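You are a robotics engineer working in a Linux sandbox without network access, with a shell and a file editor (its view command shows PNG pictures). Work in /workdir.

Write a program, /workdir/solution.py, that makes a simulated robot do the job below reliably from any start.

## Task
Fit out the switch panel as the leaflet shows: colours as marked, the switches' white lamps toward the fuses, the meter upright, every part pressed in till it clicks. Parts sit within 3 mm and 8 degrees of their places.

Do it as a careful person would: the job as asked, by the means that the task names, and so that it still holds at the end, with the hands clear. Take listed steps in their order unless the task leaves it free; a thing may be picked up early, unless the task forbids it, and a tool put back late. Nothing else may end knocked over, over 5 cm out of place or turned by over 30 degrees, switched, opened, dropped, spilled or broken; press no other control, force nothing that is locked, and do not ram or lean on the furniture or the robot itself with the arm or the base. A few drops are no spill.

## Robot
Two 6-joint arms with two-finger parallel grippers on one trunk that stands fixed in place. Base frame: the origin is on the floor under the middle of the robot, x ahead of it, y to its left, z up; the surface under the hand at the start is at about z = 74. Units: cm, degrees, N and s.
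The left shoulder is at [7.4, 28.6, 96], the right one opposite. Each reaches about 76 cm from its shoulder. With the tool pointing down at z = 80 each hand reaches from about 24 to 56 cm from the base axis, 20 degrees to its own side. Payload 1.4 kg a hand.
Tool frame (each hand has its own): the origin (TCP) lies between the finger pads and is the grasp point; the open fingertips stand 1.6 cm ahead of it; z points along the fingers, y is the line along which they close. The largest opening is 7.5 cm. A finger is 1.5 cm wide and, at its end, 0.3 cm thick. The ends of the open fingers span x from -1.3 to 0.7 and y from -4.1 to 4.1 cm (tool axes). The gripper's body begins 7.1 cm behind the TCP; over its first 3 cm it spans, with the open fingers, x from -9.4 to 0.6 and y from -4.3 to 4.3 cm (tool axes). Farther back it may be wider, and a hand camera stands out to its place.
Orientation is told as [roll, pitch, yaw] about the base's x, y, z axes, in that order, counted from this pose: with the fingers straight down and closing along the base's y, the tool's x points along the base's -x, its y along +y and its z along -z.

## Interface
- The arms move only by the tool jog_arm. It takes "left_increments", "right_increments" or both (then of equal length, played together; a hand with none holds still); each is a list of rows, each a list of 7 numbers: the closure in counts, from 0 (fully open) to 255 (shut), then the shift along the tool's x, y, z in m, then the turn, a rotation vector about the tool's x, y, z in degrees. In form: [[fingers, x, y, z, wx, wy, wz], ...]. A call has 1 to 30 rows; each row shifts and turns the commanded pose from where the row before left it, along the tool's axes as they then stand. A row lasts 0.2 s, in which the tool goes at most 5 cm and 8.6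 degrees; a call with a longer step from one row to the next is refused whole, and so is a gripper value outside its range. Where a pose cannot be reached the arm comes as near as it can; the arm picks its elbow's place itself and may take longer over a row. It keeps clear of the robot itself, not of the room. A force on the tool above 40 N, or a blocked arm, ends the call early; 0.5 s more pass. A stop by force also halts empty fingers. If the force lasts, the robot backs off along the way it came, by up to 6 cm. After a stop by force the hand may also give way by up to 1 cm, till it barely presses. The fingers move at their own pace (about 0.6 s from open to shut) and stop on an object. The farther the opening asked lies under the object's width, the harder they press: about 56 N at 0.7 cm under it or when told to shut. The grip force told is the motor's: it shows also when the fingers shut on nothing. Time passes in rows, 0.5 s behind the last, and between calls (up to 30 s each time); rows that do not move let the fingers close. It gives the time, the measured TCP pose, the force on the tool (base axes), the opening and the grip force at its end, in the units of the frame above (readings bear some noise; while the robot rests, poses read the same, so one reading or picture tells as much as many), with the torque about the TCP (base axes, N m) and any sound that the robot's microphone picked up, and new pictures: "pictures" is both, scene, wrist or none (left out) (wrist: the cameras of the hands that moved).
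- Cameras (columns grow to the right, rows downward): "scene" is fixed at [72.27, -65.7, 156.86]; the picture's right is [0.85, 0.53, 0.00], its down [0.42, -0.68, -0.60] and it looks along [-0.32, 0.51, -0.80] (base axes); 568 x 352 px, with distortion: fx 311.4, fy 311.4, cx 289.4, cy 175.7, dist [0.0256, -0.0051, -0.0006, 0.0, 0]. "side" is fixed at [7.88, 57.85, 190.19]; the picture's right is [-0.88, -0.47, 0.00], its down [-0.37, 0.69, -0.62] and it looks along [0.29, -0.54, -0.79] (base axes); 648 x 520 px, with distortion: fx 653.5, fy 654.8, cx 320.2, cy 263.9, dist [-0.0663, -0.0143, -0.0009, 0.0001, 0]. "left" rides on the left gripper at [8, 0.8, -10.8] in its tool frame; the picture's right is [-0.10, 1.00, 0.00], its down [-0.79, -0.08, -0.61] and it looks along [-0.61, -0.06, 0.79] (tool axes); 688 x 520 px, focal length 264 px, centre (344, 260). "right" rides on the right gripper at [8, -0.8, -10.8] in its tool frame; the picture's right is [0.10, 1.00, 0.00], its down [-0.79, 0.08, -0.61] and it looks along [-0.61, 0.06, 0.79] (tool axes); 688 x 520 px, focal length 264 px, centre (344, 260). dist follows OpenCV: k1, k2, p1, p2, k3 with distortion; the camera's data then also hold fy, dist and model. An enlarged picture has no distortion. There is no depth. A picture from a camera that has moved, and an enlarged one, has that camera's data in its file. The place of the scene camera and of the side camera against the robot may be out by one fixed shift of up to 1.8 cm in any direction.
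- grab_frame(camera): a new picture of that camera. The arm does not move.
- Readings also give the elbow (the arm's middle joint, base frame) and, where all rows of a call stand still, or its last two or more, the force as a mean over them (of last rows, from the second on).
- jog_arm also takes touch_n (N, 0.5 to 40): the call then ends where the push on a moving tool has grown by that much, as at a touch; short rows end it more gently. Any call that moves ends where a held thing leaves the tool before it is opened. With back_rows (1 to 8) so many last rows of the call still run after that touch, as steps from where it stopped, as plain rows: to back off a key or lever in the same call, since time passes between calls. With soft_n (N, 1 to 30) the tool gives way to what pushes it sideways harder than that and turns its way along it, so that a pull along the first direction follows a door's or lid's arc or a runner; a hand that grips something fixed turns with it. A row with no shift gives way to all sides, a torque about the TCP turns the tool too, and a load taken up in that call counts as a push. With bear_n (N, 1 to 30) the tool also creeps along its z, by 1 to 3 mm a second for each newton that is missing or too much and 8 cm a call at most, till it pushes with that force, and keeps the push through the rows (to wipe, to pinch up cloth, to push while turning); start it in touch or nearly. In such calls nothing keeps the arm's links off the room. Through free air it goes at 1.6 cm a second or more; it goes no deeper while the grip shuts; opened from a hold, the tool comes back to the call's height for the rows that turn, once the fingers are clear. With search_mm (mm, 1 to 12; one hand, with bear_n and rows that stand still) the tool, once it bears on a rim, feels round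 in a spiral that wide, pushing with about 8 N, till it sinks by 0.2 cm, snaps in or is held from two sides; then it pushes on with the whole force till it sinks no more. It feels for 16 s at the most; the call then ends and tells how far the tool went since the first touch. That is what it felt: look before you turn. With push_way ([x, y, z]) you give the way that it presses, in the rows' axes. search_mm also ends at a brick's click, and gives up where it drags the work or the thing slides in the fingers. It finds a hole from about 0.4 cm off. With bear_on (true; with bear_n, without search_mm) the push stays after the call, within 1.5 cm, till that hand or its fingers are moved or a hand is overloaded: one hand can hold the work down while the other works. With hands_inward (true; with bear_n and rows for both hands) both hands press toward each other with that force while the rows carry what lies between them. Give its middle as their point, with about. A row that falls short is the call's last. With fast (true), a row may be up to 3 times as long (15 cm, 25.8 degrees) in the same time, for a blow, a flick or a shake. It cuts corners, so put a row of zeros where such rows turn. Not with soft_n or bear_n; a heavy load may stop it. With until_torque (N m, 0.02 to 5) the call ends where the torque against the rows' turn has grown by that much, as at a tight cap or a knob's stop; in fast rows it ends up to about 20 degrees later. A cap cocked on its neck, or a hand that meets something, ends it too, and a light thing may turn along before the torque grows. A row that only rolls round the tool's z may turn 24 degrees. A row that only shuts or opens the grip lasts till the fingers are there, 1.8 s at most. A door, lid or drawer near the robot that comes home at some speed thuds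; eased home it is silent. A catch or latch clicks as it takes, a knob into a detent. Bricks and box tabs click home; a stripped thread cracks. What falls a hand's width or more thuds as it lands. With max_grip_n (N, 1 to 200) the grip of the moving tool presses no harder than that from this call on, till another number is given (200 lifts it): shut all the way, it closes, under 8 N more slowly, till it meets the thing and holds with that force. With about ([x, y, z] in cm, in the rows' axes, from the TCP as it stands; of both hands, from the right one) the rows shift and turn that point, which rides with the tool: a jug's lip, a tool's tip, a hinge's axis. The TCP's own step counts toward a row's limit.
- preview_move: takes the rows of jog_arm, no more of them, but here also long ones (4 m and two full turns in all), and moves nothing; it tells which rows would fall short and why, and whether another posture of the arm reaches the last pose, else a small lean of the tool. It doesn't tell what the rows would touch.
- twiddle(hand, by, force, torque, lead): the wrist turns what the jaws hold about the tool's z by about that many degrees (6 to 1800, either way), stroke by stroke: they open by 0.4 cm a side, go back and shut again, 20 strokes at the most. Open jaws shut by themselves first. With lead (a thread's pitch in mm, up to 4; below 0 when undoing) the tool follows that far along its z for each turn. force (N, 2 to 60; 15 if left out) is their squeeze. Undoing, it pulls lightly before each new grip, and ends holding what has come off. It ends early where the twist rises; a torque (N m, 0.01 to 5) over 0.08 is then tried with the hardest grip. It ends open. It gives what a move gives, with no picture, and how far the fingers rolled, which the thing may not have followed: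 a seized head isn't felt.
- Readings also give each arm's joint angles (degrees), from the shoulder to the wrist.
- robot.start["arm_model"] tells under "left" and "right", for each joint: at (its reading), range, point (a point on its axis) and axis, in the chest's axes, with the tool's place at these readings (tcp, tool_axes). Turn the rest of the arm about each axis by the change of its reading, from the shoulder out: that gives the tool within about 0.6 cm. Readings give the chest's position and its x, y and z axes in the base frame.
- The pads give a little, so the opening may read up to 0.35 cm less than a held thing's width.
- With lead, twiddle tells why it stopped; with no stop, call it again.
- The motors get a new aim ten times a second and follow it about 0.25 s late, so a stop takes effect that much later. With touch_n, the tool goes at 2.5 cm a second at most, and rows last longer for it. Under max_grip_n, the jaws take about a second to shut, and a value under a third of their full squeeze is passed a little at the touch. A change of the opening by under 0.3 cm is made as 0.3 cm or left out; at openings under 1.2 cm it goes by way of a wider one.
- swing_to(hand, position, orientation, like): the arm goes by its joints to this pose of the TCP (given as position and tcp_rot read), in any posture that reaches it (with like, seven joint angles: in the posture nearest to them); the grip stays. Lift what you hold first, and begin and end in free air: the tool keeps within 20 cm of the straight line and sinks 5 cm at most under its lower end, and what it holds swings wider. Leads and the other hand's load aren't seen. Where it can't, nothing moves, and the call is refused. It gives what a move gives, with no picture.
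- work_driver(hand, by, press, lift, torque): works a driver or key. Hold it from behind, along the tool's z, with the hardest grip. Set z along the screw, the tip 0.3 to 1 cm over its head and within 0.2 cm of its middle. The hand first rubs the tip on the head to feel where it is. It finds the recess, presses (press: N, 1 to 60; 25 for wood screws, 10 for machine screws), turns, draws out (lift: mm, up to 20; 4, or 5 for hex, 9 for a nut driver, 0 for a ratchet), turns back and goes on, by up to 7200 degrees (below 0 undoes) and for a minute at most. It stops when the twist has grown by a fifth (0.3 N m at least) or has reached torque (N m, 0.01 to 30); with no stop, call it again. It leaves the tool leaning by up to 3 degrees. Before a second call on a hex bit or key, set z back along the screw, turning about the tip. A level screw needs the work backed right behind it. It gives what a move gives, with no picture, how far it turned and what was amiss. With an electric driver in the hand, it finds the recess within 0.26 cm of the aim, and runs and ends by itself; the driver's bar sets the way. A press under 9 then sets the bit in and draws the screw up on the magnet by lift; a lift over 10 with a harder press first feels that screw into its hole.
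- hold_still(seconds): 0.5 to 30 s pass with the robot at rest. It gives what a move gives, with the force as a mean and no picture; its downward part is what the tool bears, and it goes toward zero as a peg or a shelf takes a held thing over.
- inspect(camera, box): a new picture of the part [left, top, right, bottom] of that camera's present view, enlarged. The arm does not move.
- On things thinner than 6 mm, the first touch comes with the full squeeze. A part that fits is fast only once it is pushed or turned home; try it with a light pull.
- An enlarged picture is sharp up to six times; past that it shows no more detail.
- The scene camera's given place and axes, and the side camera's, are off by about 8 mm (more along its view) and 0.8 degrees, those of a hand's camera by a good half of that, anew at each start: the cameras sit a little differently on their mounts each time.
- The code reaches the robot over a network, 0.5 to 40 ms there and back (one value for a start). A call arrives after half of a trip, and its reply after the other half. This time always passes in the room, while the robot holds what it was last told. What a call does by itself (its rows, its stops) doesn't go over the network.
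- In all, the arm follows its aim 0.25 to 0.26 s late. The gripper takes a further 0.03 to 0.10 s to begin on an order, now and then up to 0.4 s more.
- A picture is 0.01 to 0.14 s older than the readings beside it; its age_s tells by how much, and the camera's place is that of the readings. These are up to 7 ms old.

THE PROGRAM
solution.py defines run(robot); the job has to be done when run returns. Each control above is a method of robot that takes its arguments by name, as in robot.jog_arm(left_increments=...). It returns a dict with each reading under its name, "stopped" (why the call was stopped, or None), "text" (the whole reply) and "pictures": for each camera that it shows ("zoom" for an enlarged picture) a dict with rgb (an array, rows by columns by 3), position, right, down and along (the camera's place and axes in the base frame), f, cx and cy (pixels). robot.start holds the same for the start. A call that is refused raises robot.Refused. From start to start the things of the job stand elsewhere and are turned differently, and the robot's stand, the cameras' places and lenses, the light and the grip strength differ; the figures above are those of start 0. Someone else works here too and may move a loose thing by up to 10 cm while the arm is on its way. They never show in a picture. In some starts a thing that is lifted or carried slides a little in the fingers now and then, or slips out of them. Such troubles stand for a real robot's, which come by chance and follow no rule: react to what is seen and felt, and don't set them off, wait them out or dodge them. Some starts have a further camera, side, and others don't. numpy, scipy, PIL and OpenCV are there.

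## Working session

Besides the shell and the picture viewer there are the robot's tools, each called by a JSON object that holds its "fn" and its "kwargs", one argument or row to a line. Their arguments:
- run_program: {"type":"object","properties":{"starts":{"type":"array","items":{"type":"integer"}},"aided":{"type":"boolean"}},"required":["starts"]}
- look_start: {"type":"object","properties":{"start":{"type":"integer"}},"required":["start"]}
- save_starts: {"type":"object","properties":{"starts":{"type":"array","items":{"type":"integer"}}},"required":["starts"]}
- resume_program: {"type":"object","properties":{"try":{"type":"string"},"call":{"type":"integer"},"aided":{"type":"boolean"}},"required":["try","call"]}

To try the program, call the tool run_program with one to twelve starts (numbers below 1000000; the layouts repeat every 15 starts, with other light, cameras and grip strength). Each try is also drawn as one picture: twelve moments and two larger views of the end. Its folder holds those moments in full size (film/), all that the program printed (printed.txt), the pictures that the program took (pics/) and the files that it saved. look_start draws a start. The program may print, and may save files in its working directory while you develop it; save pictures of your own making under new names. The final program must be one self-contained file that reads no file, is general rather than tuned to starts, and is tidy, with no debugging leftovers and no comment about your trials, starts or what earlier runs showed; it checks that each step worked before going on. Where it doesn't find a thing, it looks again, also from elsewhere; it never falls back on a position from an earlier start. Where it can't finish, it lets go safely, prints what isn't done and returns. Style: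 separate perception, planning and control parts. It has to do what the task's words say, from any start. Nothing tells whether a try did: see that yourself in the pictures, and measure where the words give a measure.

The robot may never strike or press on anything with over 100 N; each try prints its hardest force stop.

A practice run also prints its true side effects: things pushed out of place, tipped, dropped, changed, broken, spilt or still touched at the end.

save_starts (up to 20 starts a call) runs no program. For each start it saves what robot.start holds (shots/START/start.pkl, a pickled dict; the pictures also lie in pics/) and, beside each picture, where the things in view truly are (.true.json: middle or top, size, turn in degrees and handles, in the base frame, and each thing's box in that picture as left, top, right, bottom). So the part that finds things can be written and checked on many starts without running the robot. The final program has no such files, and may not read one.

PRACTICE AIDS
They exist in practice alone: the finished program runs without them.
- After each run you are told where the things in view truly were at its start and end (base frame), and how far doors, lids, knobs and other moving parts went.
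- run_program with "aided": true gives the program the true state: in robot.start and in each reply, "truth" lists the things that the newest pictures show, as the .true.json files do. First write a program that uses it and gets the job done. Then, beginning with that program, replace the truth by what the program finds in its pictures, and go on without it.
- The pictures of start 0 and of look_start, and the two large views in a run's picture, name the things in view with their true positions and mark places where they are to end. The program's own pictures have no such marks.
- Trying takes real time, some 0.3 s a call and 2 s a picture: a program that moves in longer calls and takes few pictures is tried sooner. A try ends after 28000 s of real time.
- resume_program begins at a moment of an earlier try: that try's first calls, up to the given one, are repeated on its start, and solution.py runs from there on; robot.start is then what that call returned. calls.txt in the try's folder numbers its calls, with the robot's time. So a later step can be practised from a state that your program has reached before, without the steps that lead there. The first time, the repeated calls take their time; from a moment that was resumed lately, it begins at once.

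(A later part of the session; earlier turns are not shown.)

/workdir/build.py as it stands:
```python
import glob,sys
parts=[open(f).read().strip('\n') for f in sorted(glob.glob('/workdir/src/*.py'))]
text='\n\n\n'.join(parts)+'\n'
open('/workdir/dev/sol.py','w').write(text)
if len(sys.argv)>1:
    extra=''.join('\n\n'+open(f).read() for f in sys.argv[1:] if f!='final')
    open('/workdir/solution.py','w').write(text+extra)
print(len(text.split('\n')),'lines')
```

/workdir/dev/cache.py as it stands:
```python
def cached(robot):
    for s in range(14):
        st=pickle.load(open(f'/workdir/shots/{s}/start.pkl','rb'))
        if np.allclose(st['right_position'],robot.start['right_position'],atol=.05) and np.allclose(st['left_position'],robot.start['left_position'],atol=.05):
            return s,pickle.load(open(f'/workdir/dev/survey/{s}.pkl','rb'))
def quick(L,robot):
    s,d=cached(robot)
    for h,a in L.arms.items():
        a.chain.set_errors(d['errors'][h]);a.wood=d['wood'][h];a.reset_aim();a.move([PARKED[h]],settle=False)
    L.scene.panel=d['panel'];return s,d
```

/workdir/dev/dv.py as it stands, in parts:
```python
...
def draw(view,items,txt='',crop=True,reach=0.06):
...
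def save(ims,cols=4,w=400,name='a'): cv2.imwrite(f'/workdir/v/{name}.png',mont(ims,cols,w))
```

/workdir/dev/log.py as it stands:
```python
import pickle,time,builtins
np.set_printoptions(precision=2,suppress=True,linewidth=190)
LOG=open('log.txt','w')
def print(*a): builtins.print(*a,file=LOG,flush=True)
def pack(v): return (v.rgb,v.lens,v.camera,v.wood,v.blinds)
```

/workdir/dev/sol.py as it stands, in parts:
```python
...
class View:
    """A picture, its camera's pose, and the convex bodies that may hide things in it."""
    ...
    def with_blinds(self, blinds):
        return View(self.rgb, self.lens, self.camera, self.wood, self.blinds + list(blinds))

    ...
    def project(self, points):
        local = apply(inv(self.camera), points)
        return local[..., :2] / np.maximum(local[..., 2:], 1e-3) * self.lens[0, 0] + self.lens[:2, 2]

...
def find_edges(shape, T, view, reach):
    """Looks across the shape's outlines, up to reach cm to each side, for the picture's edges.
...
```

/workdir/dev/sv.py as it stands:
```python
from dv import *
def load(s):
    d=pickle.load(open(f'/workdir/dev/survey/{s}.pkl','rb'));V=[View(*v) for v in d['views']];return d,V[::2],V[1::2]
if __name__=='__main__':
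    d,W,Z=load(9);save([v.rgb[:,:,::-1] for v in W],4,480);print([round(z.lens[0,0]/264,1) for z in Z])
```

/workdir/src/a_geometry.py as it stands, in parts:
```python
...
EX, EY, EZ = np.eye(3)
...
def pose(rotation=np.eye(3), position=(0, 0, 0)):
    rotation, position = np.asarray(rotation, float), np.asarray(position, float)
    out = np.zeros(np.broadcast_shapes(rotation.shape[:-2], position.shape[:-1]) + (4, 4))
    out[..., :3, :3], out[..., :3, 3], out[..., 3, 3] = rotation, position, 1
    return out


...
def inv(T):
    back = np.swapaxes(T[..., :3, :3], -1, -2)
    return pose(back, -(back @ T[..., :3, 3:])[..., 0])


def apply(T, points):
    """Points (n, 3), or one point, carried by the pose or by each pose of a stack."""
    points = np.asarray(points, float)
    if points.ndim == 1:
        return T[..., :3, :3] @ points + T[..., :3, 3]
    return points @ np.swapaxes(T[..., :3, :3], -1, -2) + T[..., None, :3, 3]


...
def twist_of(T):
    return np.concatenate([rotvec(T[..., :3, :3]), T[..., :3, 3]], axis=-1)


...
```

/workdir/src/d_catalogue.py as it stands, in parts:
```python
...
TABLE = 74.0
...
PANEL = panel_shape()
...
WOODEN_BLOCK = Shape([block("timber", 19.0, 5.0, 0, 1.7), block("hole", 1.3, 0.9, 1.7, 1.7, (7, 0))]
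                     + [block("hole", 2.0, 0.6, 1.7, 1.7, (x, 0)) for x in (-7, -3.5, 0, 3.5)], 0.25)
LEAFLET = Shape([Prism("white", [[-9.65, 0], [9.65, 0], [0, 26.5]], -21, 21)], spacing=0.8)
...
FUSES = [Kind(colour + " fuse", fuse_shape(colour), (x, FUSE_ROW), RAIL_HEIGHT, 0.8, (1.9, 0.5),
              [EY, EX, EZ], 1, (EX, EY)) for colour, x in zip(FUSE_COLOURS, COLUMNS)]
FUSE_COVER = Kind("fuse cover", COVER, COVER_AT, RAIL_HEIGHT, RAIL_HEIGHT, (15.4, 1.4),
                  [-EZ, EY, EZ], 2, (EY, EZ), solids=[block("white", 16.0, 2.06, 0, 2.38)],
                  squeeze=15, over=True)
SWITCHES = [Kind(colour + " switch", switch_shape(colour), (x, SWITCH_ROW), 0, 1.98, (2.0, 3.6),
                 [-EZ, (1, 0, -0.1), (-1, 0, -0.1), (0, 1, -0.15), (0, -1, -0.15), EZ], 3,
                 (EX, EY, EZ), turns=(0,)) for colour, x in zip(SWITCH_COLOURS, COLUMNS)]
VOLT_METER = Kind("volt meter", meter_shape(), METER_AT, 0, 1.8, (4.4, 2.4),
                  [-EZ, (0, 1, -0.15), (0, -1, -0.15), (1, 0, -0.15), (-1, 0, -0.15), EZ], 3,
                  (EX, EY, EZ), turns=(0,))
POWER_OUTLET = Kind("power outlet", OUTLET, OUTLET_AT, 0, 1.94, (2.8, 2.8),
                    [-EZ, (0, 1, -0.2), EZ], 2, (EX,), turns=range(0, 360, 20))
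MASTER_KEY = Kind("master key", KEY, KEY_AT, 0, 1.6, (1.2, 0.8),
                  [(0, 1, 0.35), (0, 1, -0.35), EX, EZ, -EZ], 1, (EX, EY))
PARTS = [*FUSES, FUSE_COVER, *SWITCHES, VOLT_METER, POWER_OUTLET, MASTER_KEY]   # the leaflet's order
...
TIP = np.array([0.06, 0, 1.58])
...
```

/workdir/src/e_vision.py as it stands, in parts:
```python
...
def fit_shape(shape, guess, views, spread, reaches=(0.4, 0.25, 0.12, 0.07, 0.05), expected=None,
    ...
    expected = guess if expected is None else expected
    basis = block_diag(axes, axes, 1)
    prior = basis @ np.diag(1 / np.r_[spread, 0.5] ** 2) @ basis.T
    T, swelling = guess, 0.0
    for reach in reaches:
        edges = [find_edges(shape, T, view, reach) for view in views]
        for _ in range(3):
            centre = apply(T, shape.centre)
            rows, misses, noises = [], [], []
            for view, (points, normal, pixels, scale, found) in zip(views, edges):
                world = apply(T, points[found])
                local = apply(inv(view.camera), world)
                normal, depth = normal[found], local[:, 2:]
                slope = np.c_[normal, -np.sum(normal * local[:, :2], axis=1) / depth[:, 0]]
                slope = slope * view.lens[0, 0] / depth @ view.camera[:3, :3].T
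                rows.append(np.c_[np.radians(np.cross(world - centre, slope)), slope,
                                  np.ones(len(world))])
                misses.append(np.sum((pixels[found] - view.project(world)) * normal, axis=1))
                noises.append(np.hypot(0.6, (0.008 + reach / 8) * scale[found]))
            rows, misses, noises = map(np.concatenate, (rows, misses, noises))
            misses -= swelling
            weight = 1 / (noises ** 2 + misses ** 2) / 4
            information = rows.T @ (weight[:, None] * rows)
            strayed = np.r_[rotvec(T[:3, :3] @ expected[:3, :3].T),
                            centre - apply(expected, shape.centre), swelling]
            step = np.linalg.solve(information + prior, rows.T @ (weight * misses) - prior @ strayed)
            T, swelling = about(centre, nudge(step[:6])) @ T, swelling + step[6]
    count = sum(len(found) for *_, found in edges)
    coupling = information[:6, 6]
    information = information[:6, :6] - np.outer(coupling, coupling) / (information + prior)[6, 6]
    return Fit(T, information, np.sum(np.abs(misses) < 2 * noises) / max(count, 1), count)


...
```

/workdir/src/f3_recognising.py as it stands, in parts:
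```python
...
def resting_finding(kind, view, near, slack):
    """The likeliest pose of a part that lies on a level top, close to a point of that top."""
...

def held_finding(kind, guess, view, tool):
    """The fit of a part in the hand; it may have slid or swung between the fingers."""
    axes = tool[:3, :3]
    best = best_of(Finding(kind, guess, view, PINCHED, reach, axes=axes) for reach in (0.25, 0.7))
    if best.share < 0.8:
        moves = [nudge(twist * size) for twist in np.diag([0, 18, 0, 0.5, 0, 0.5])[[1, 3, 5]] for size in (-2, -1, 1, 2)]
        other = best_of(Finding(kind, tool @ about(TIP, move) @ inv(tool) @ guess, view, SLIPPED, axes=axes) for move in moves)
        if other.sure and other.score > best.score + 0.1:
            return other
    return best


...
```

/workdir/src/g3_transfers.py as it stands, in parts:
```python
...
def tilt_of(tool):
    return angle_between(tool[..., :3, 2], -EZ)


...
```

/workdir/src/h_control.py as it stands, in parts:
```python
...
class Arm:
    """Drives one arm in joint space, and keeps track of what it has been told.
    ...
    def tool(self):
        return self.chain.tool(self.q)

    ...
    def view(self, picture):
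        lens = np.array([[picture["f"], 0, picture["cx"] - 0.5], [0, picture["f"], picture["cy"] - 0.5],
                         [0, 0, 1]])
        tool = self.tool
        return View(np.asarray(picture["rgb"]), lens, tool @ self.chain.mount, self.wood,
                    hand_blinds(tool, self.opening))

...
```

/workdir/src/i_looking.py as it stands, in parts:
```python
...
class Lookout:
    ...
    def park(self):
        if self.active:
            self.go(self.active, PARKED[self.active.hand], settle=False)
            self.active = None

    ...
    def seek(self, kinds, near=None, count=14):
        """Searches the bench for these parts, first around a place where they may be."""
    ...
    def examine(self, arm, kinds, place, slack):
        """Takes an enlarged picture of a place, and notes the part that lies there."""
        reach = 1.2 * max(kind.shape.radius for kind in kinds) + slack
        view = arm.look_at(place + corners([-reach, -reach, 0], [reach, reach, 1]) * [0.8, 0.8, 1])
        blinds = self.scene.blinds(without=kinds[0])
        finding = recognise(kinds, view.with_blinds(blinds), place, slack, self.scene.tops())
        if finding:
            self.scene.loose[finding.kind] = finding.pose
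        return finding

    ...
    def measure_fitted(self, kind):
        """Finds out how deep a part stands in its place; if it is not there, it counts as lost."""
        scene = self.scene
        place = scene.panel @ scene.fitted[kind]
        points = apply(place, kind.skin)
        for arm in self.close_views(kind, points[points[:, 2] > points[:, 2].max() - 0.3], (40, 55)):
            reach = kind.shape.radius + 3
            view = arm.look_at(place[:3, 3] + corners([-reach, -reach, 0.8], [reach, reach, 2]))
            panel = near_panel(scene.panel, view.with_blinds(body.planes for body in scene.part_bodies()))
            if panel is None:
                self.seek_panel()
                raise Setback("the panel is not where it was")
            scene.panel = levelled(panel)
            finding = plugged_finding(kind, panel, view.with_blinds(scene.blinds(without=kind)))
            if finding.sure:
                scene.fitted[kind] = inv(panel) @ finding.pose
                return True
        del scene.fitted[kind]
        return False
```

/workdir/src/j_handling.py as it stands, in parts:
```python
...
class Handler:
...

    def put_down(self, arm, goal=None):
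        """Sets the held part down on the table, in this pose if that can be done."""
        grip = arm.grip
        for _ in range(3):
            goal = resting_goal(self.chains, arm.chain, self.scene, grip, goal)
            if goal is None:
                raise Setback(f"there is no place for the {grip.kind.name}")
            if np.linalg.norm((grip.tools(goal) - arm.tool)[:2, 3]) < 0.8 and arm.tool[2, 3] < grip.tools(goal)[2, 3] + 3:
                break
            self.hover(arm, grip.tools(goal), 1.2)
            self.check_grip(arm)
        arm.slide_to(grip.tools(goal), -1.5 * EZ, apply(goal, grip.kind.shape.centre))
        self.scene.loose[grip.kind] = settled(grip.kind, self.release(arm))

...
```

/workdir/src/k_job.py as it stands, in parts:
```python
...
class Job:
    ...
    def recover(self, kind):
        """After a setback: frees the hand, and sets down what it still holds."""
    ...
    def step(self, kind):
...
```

```bash
cd /workdir; cat > dev/spy.py <<'E'
SHOTS=[];T0=time.time();CLOCK=[0]
def _draw(view,shape,T,txt):
    pts,n,px,sc,f=find_edges(shape,T,view,.06);im=np.ascontiguousarray(view.rgb[:,:,::-1]);u=view.project(apply(T,pts)) if len(pts) else []
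    for a,b,g in zip(u,px,f): cv2.circle(im,tuple(np.round(a*8).astype(int)),10,(0,255,0) if g and np.linalg.norm(a-b)<2 else (255,0,255),-1,cv2.LINE_AA,3)
    cv2.putText(im,txt,(3,24),0,.8,(0,255,255),2);n=len(SHOTS);SHOTS.append(txt);cv2.imwrite(f'f{n:03d}.jpg',im);return n
def _spy(name,viewarg,guess=None):
    f=globals()[name]
    def g(*a,**k):
        t=time.time();r=f(*a,**k);v=a[viewarg]
        if isinstance(r,Finding):
            d=twist_of(inv(a[guess])@r.pose) if guess else twist_of(inv(a[1]@r.kind.seat)@r.pose) if name[0]=='p' else r.pose[:3,3]
            n=_draw(v,r.kind.shape,r.pose,f'{len(SHOTS)} {name[:5]} {r.support:.2f} {r.share:.2f} {r.in_sight:.1f}');print(f'   f{n} {name} {r.kind.name} su{r.support:.2f} sh{r.share:.2f} in{r.in_sight:.1f}',d,f'{time.time()-t:.1f}s')
            if KEEP or not r.sure: pickle.dump((name,r.kind.name,pack(v),[x for x in a if isinstance(x,np.ndarray)]),open(f'f{n:03d}.pkl','wb'))
        elif name=='near_panel':
            n=_draw(v,PANEL,a[0] if r is None else r,f'{len(SHOTS)} panel');print(f'   f{n} panel',None if r is None else twist_of(inv(a[0])@r))
            if r is None: pickle.dump((name,None,pack(v),[a[0]]),open(f'f{n:03d}.pkl','wb'))
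        else: n=len(SHOTS);SHOTS.append(0);cv2.imwrite(f'f{n:03d}.jpg',v.rgb[:,:,::-1]);print(f'   f{n} {name} none',[k.name for k in a[0]],a[2],f'{time.time()-t:.1f}s')
        return r
    globals()[name]=g
KEEP=False
_spy('track',2,1);_spy('held_finding',2,1);_spy('plugged_finding',2);_spy('near_panel',1);_spy('recognise',1)
def _wrap(cls,name,info=lambda *a:'',after=None):
    f=getattr(cls,name)
    def g(self,*a,**k):
        if info: print(f'[{CLOCK[0]:.0f}s c{CALLS[0]} r{time.time()-T0:.0f}] {name}',info(self,*a))
        r=f(self,*a,**k)
        if after: print('   ->',after(self,r,*a))
        return r
    setattr(cls,name,g)
CALLS=[0]
class Counted:
    def __init__(s,r): s._r=r
    def __getattr__(s,n):
        f=getattr(s._r,n)
        if n in('start','Refused'): return f
        def g(**k):
            CALLS[0]+=1;r=f(**k);CLOCK[0]=r.get('time',CLOCK[0])
            x=[l for l in r['text'].split('\n') if l and not l.startswith(('left_','right_','chest','time'))]
            if n=='jog_arm' and x: print('   TEXT',x,r['stopped'])
            return r
        return g
_wrap(Job,'carry',lambda s,k,t:f'{k.name} {t.purpose} {t.hand} w{t.width:.2f} lean{tilt_of(t.start@t.grasp):.0f}>{tilt_of(t.goal@t.grasp):.0f} at{t.start[:2,3]} to{t.goal[:2,3]} tip{apply(t.grasp,TIP)}')
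_wrap(Handler,'pick',None,lambda s,r,a,k,t:f'picked open{a.opening:.2f} vs plan {twist_of(a.grip.pose@t.grasp)}')
_wrap(Handler,'put_down');_wrap(Handler,'insert');_wrap(Handler,'drag',lambda s,k,t:f'{k.name} {t.hand} {t.point} {t.way} lean{tilt_of(t.stance):.0f}')
_wrap(Handler,'enter',None,lambda s,r,a,m,w:f'enter {w.way[:2]} depth{r:.2f} rel{twist_of(inv(m)@a.tool@a.grip.pose)} lean{tilt_of(a.tool):.0f}')
_wrap(Handler,'press',lambda s,k:k.name,lambda s,r,k:f'click {r}')
_wrap(Arm,'reach',None,lambda s,r,T:f'reach miss {apply(s.tool,TIP)-apply(T,TIP)}')
_pt=Arm.pushing_tool
def _pt2(s,F,p):
    r=_pt(s,F,p)
    if np.linalg.norm(F)>2.9: print(f'     push {np.linalg.norm(F):.0f} tip{apply(r,TIP)-p} z{apply(r,TIP)[2]:.2f} bend{s.aim-s.q} F{s.reply[s.hand+"_ft_force"]}')
    return r
Arm.pushing_tool=_pt2
E
cat > dev/y3.py <<'E'
KEEP=True
def run(robot):
    robot=Counted(robot);J=Job(robot);L=J.lookout;s,d=quick(L,robot);z=pickle.load(open(f'/workdir/dev/zooms/{s}.pkl','rb'))
    L.scene.others={LEAFLET:z['others'][0],WOODEN_BLOCK:z['others'][1]};L.scene.surveyed=True
    L.seek(PARTS);print('found',len(L.scene.loose),CALLS,time.time()-T0)
    pickle.dump({k.name:T for k,T in L.scene.loose.items()},open('loose.pkl','wb'))
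    for k in {0:[FUSES[3],FUSES[2],POWER_OUTLET],11:[SWITCHES[1],VOLT_METER],7:[MASTER_KEY,FUSE_COVER]}[s]:
        for _ in range(4):
            try: J.step(k)
            except Setback as e:
                print('SETBACK',e)
                try: J.recover(k)
                except Setback as e: print('SETBACK2',e)
            if k in J.done: break
    L.park()
E
sleep 120; cat /tmp/a.txt /tmp/b.txt
```

```text
0 199 73 [2, 2, 2, 1, 2, 1, 2, 2, 2, 4, 2, 2] WRONG 
3 229 79 [2, 2, 2, 2, 3, 2, 2, 2, 2, 4, 1, 2] WRONG 
4 261 74 [2, 2, 2, 2, 2, 1, 2, 2, 2, 4, 2, 2] WRONG 
5 167 62 [1, 2, 1, 2, 2, 1, 2, 1, 2, 4, 2, 2] WRONG blue switch>fuse cover:0.45
7 195 65 [2, 2, 2, 2, 3, 0, 2, 2, 2, 5, 2, 2] WRONG 
9 128 52 [2, 2, 2, 2, 3, 0, 2, 2, 2, 4, 2, 2] WRONG 
11 247 72 [1, 2, 2, 1, 5, 2, 1, 2, 2, 4, 2, 2] WRONG 
12 225 62 [1, 2, 2, 2, 2, 2, 2, 2, 2, 4, 2, 2] WRONG 
```

```bash
cd /workdir; python3 build.py; cd dev; cat > q11.py <<'E'
from sv import *
C=pickle.load(open('cases.pkl','rb'));K={k.name:k for k in PARTS};ims=[]
for s,n,p,v,bl,c,yaw in C:
    if n!='yellow switch' or s not in(0,4,7,9): continue
    v=View(*v).with_blinds(bl);k=K[n];f=resting_finding(k,v,p*[1,1,0]+TABLE*EZ,2+.3*k.shape.radius)
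    ims.append(draw(v,[(k.shape,f.pose)],f'{s} {f.support:.2f} {f.share:.2f} {f.in_sight:.1f}'))
save(ims+sum([pickle.load(open(f'/tmp/z{s}.pkl','rb')) for s in (0,3,4,5,7,9,11,12)],[])[:8],4,380)
E
python3 q11.py
```

```text
2387 lines
```

View /workdir/v/a.png

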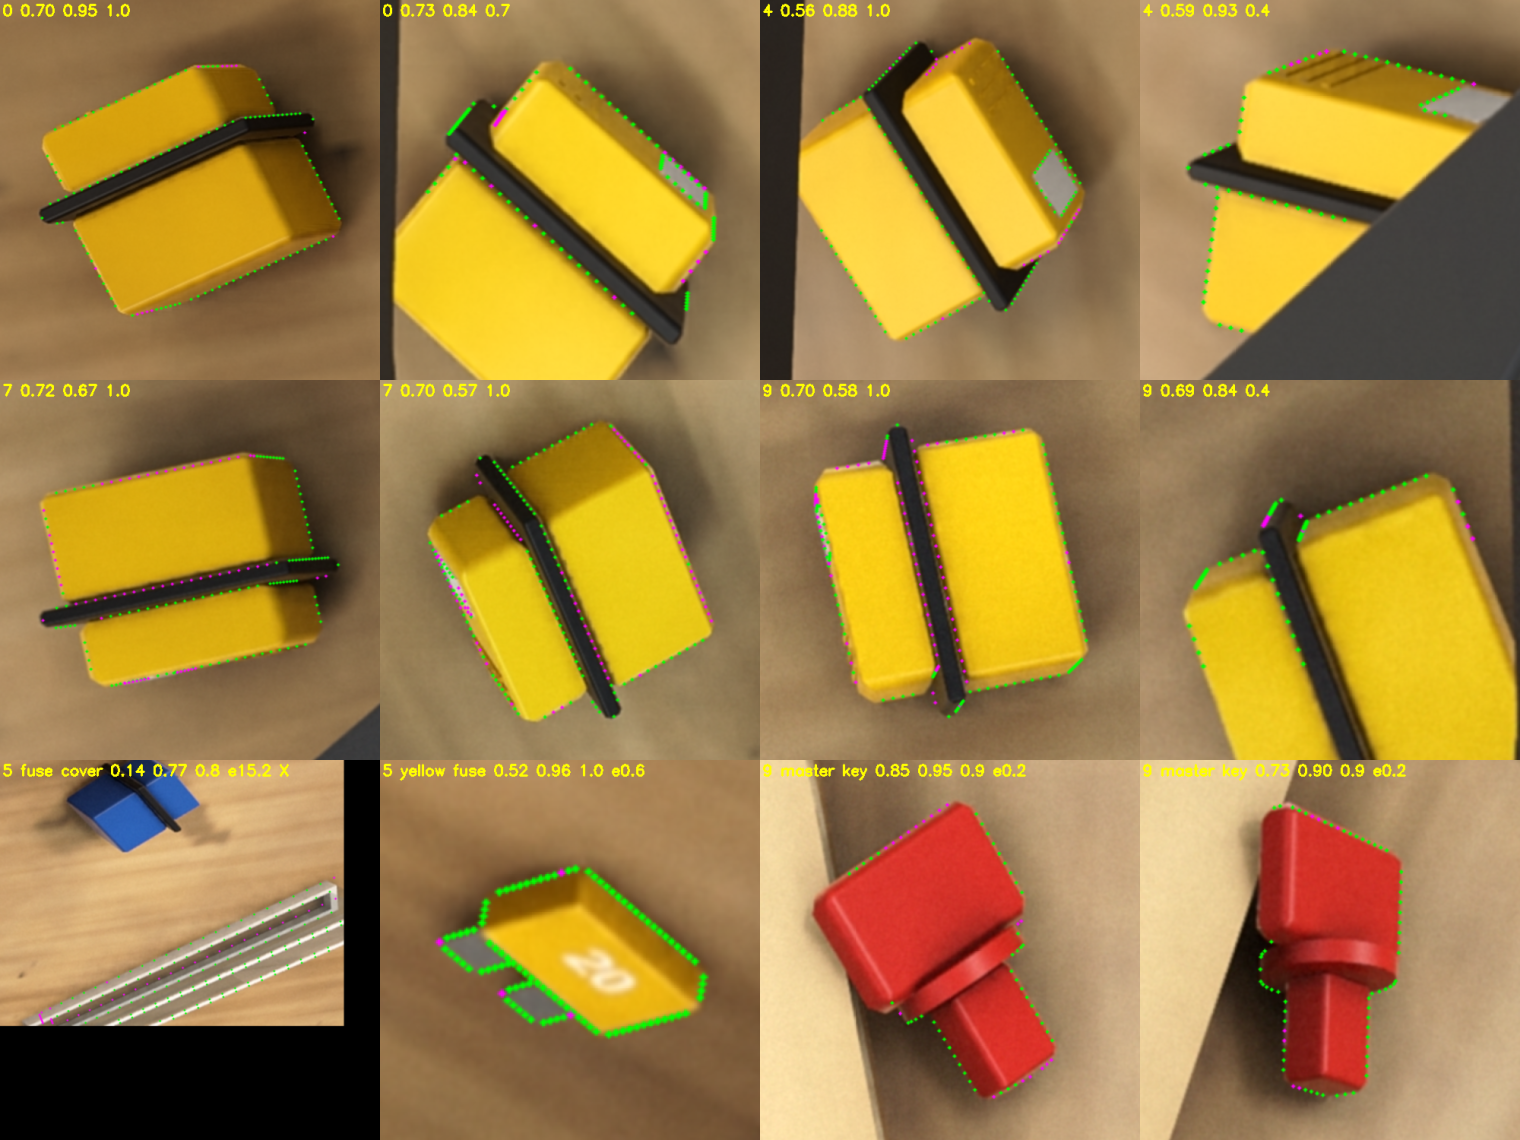

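```bash
cd /workdir; python3 - <<'E'
def sub(p,a,b,n=1):
    s=open(p).read();assert s.count(a)>=1,(p,a);open(p,'w').write(s.replace(a,b))
p='src/e_vision.py'
sub(p,'''            rows, misses, noises = [], [], []
''','''            rows, misses, scales = [], [], []
''')
sub(p,'''                noises.append(np.hypot(0.6, (0.008 + reach / 8) * scale[found]))
            rows, misses, noises = map(np.concatenate, (rows, misses, noises))
''','''                scales.append(scale[found])
            rows, misses, scales = map(np.concatenate, (rows, misses, scales))
            noises = np.hypot(0.6, (0.008 + reach / 8) * scales)
''')
sub(p,'np.sum(np.abs(misses) < 2 * noises) / max(count, 1)','np.sum(np.abs(misses) < np.hypot(1.2, 0.045 * scales)) / max(count, 1)')
E
python3 build.py dev/log.py dev/cache.py dev/spy.py dev/y3.py; python3 -m pyflakes solution.py 2>/dev/null | head
```

```text
2388 lines
```

{"fn": "run_program", "kwargs": {
  "starts": [0,7,11]
}}

```text
start 0: the program ran to its end; ended at 711 s after 311 calls; force stops 1, the hardest at 40 N; side effects: none; picture: runs/023_start0/film.png
truly, at the start (base frame, cm): yellow panel switch middle [40.3, 19.5, 75.2], turned -166.0 degrees; orange panel fuse middle [60.8, -14.7, 74.2], turned 112.0 degrees; blue panel switch middle [34.3, -2.0, 75.2], turned 66.0 degrees; red panel fuse middle [66.6, -45.4, 74.2], turned 127.0 degrees; green panel switch middle [49.9, 25.4, 75.2], turned 95.0 degrees; blue panel fuse middle [47.5, -31.6, 74.2], turned 180.0 degrees; red panel switch middle [63.3, 0.7, 75.2], turned -47.0 degrees; yellow panel fuse middle [29.2, -27.2, 74.2], turned -131.0 degrees; volt meter middle [36.2, -38.8, 75.4], turned 109.0 degrees; round power outlet middle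 [46.8, -46.1, 75.5], turned -113.0 degrees; master key middle [53.5, -32.0, 74.9], turned -1.0 degrees; fuse cover middle [65.6, 18.2, 75.2], turned -97.0 degrees; switch panel middle [48.5, -10.0, 76.4], turned -90.0 degrees; fuse block middle [57.5, -36.2, 74.8], turned -90.0 degrees
truly, at the end (base frame, cm): yellow panel switch middle [40.3, 19.5, 75.2], turned -166.0 degrees; orange panel fuse middle [60.8, -14.7, 74.2], turned 112.0 degrees; blue panel switch middle [34.3, -2.0, 75.2], turned 66.0 degrees; red panel fuse middle [66.6, -45.4, 74.2], turned 127.0 degrees; green panel switch middle [49.9, 25.4, 75.2], turned 95.0 degrees; red panel switch middle [63.3, 0.7, 75.2], turned -47.0 degrees; yellow panel fuse middle [52.5, -11.6, 78.8], turned 92.0 degrees; volt meter middle [36.2, -38.8, 75.4], turned 109.0 degrees; round power outlet middle [46.6, -20.8, 77.8], turned -11.0 degrees; master key middle [53.5, -32.0, 74.9], turned -1.0 degrees; fuse cover middle [65.6, 18.2, 75.2], turned -97.0 degrees

start 7: the program ran to its end; ended at 553 s after 228 calls; force stops 0; side effects: none; picture: runs/023_start7/film.png
truly, at the start (base frame, cm): yellow panel switch middle [49.7, 20.0, 75.2], turned -4.0 degrees; orange panel fuse middle [34.7, -14.9, 74.2], turned 170.0 degrees; blue panel switch middle [64.2, -4.9, 75.2], turned 22.0 degrees; red panel fuse middle [58.1, 0.0, 74.2], turned -11.0 degrees; green panel switch middle [28.8, 17.0, 75.2], turned 133.0 degrees; blue panel fuse middle [65.1, -13.0, 74.2], turned 56.0 degrees; red panel switch middle [54.3, 14.2, 75.2], turned 90.0 degrees; yellow panel fuse middle [37.4, -20.7, 74.2], turned -63.0 degrees; volt meter middle [64.5, -31.3, 75.4], turned -180.0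 degrees; round power outlet middle [32.4, -36.9, 75.5], turned -83.0 degrees; master key middle [49.2, -29.9, 74.9], turned 14.0 degrees; fuse cover middle [60.4, 29.7, 75.2], turned -96.0 degrees; switch panel middle [48.5, -5.0, 76.4], turned -90.0 degrees; fuse block middle [57.5, -31.2, 74.8], turned -90.0 degrees
truly, at the end (base frame, cm): yellow panel switch middle [49.7, 20.0, 75.2], turned -4.0 degrees; orange panel fuse middle [34.7, -14.9, 74.2], turned 170.0 degrees; blue panel switch middle [64.2, -4.9, 75.2], turned 22.0 degrees; red panel fuse middle [58.1, 0.0, 74.2], turned -11.0 degrees; green panel switch middle [28.8, 17.0, 75.2], turned 133.0 degrees; blue panel fuse middle [65.1, -13.0, 74.2], turned 56.0 degrees; red panel switch middle [54.3, 14.2, 75.2], turned 90.0 degrees; yellow panel fuse middle [37.4, -20.7, 74.2], turned -63.0 degrees; volt meter middle [64.5, -31.3, 75.4], turned -180.0 degrees; round power outlet middle [32.4, -36.9, 75.5], turned -83.0 degrees; master key middle [75.2, 25.3, 74.9], turned -141.0 degrees; fuse cover middle [52.5, -0.5, 79.0], turned -90.0 degrees

start 11: the program ran to its end; ended at 550 s after 240 calls; force stops 0; side effects: none; picture: runs/023_start11/film.png
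truly, at the start (base frame, cm): yellow panel switch middle [65.1, -8.1, 75.2], turned 52.0 degrees; orange panel fuse middle [53.1, -47.9, 74.2], turned -72.0 degrees; blue panel switch middle [33.8, 3.8, 75.2], turned -166.0 degrees; red panel fuse middle [61.0, -20.4, 74.2], turned -88.0 degrees; green panel switch middle [36.9, 12.2, 75.2], turned 119.0 degrees; blue panel fuse middle [32.7, -25.5, 74.2], turned 134.0 degrees; red panel switch middle [30.1, 18.6, 75.2], turned -164.0 degrees; yellow panel fuse middle [62.3, -33.4, 74.2], turned -48.0 degrees; volt meter middle [48.5, -39.8, 75.4], turned -95.0 degrees; round power outlet middle [46.0, -30.2, 75.5], turned 144.0 degrees; master key middle [41.0, -40.3, 74.9], turned -13.0 degrees; fuse cover middle [64.5, 9.4, 75.2], turned 179.0 degrees; switch panel middle [48.5, -10.0, 76.4], turned -90.0 degrees; fuse block middle [57.5, -36.2, 74.8], turned -90.0 degrees
truly, at the end (base frame, cm): yellow panel switch middle [65.1, -8.1, 75.2], turned 52.0 degrees; orange panel fuse middle [53.1, -47.9, 74.2], turned -72.0 degrees; blue panel switch middle [46.5, -3.5, 77.6], turned -90.0 degrees; red panel fuse middle [61.0, -20.4, 74.2], turned -88.0 degrees; green panel switch middle [36.9, 12.2, 75.2], turned 119.0 degrees; blue panel fuse middle [32.7, -25.5, 74.2], turned 134.0 degrees; red panel switch middle [30.1, 18.6, 75.2], turned -164.0 degrees; yellow panel fuse middle [62.3, -33.4, 74.2], turned -48.0 degrees; volt meter middle [52.1, -18.8, 77.4], turned -90.0 degrees; round power outlet middle [46.0, -30.2, 75.5], turned 144.0 degrees; master key middle [41.0, -40.3, 74.9], turned -13.0 degrees; fuse cover middle [64.5, 9.4, 75.2], turned 179.0 degrees
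```

```bash
cd /workdir && ls && wc -l src/*.py dev/*.py
```

```text
build.py
dev
mont.py
pics
runs
shots
solution.py
src
start0
tab.py
v
   107 src/a_geometry.py
   128 src/b_kinematics.py
   102 src/c_models.py
   178 src/d_catalogue.py
   282 src/e_vision.py
    88 src/f1_calibration.py
   101 src/f2_finding.py
   129 src/f3_recognising.py
   150 src/g1_routes.py
   121 src/g2_grasps.py
   238 src/g3_transfers.py
    85 src/g4_touches.py
   157 src/h_control.py
   240 src/i_looking.py
   181 src/j_handling.py
    72 src/k_job.py
    21 dev/c1.py
    10 dev/cache.py
    20 dev/cal5.py
    30 dev/cal6.py
     9 dev/d1.py
    84 dev/dims.py
    21 dev/dv.py
    12 dev/f1.py
    31 dev/g1.py
    24 dev/k0.py
    51 dev/kin.py
     5 dev/log.py
    36 dev/p1.py
    97 dev/p2.py
    38 dev/p3.py
    18 dev/p4.py
    22 dev/p5.py
    33 dev/p6.py
    17 dev/plot.py
    11 dev/q1.py
    30 dev/q10.py
     7 dev/q11.py
    16 dev/q2.py
     9 dev/q3.py
    15 dev/q4.py
    10 dev/q5.py
    18 dev/q6.py
     7 dev/q7.py
    12 dev/q8.py
     9 dev/q9.py
    81 dev/rob.py
    16 dev/show8.py
  2387 dev/sol.py
    53 dev/spy.py
     5 dev/sv.py
    35 dev/t1.py
     3 dev/t2.py
    36 dev/t3.py
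     8 dev/t4.py
     7 dev/truth.py
    63 dev/x1.py
    17 dev/x2.py
    36 dev/x3.py
    33 dev/x3h.py
    22 dev/x4.py
    41 dev/x5.py
    48 dev/x6.py
    24 dev/x7.py
    13 dev/y1.py
    14 dev/y2.py
    15 dev/y3.py
  6039 total
```

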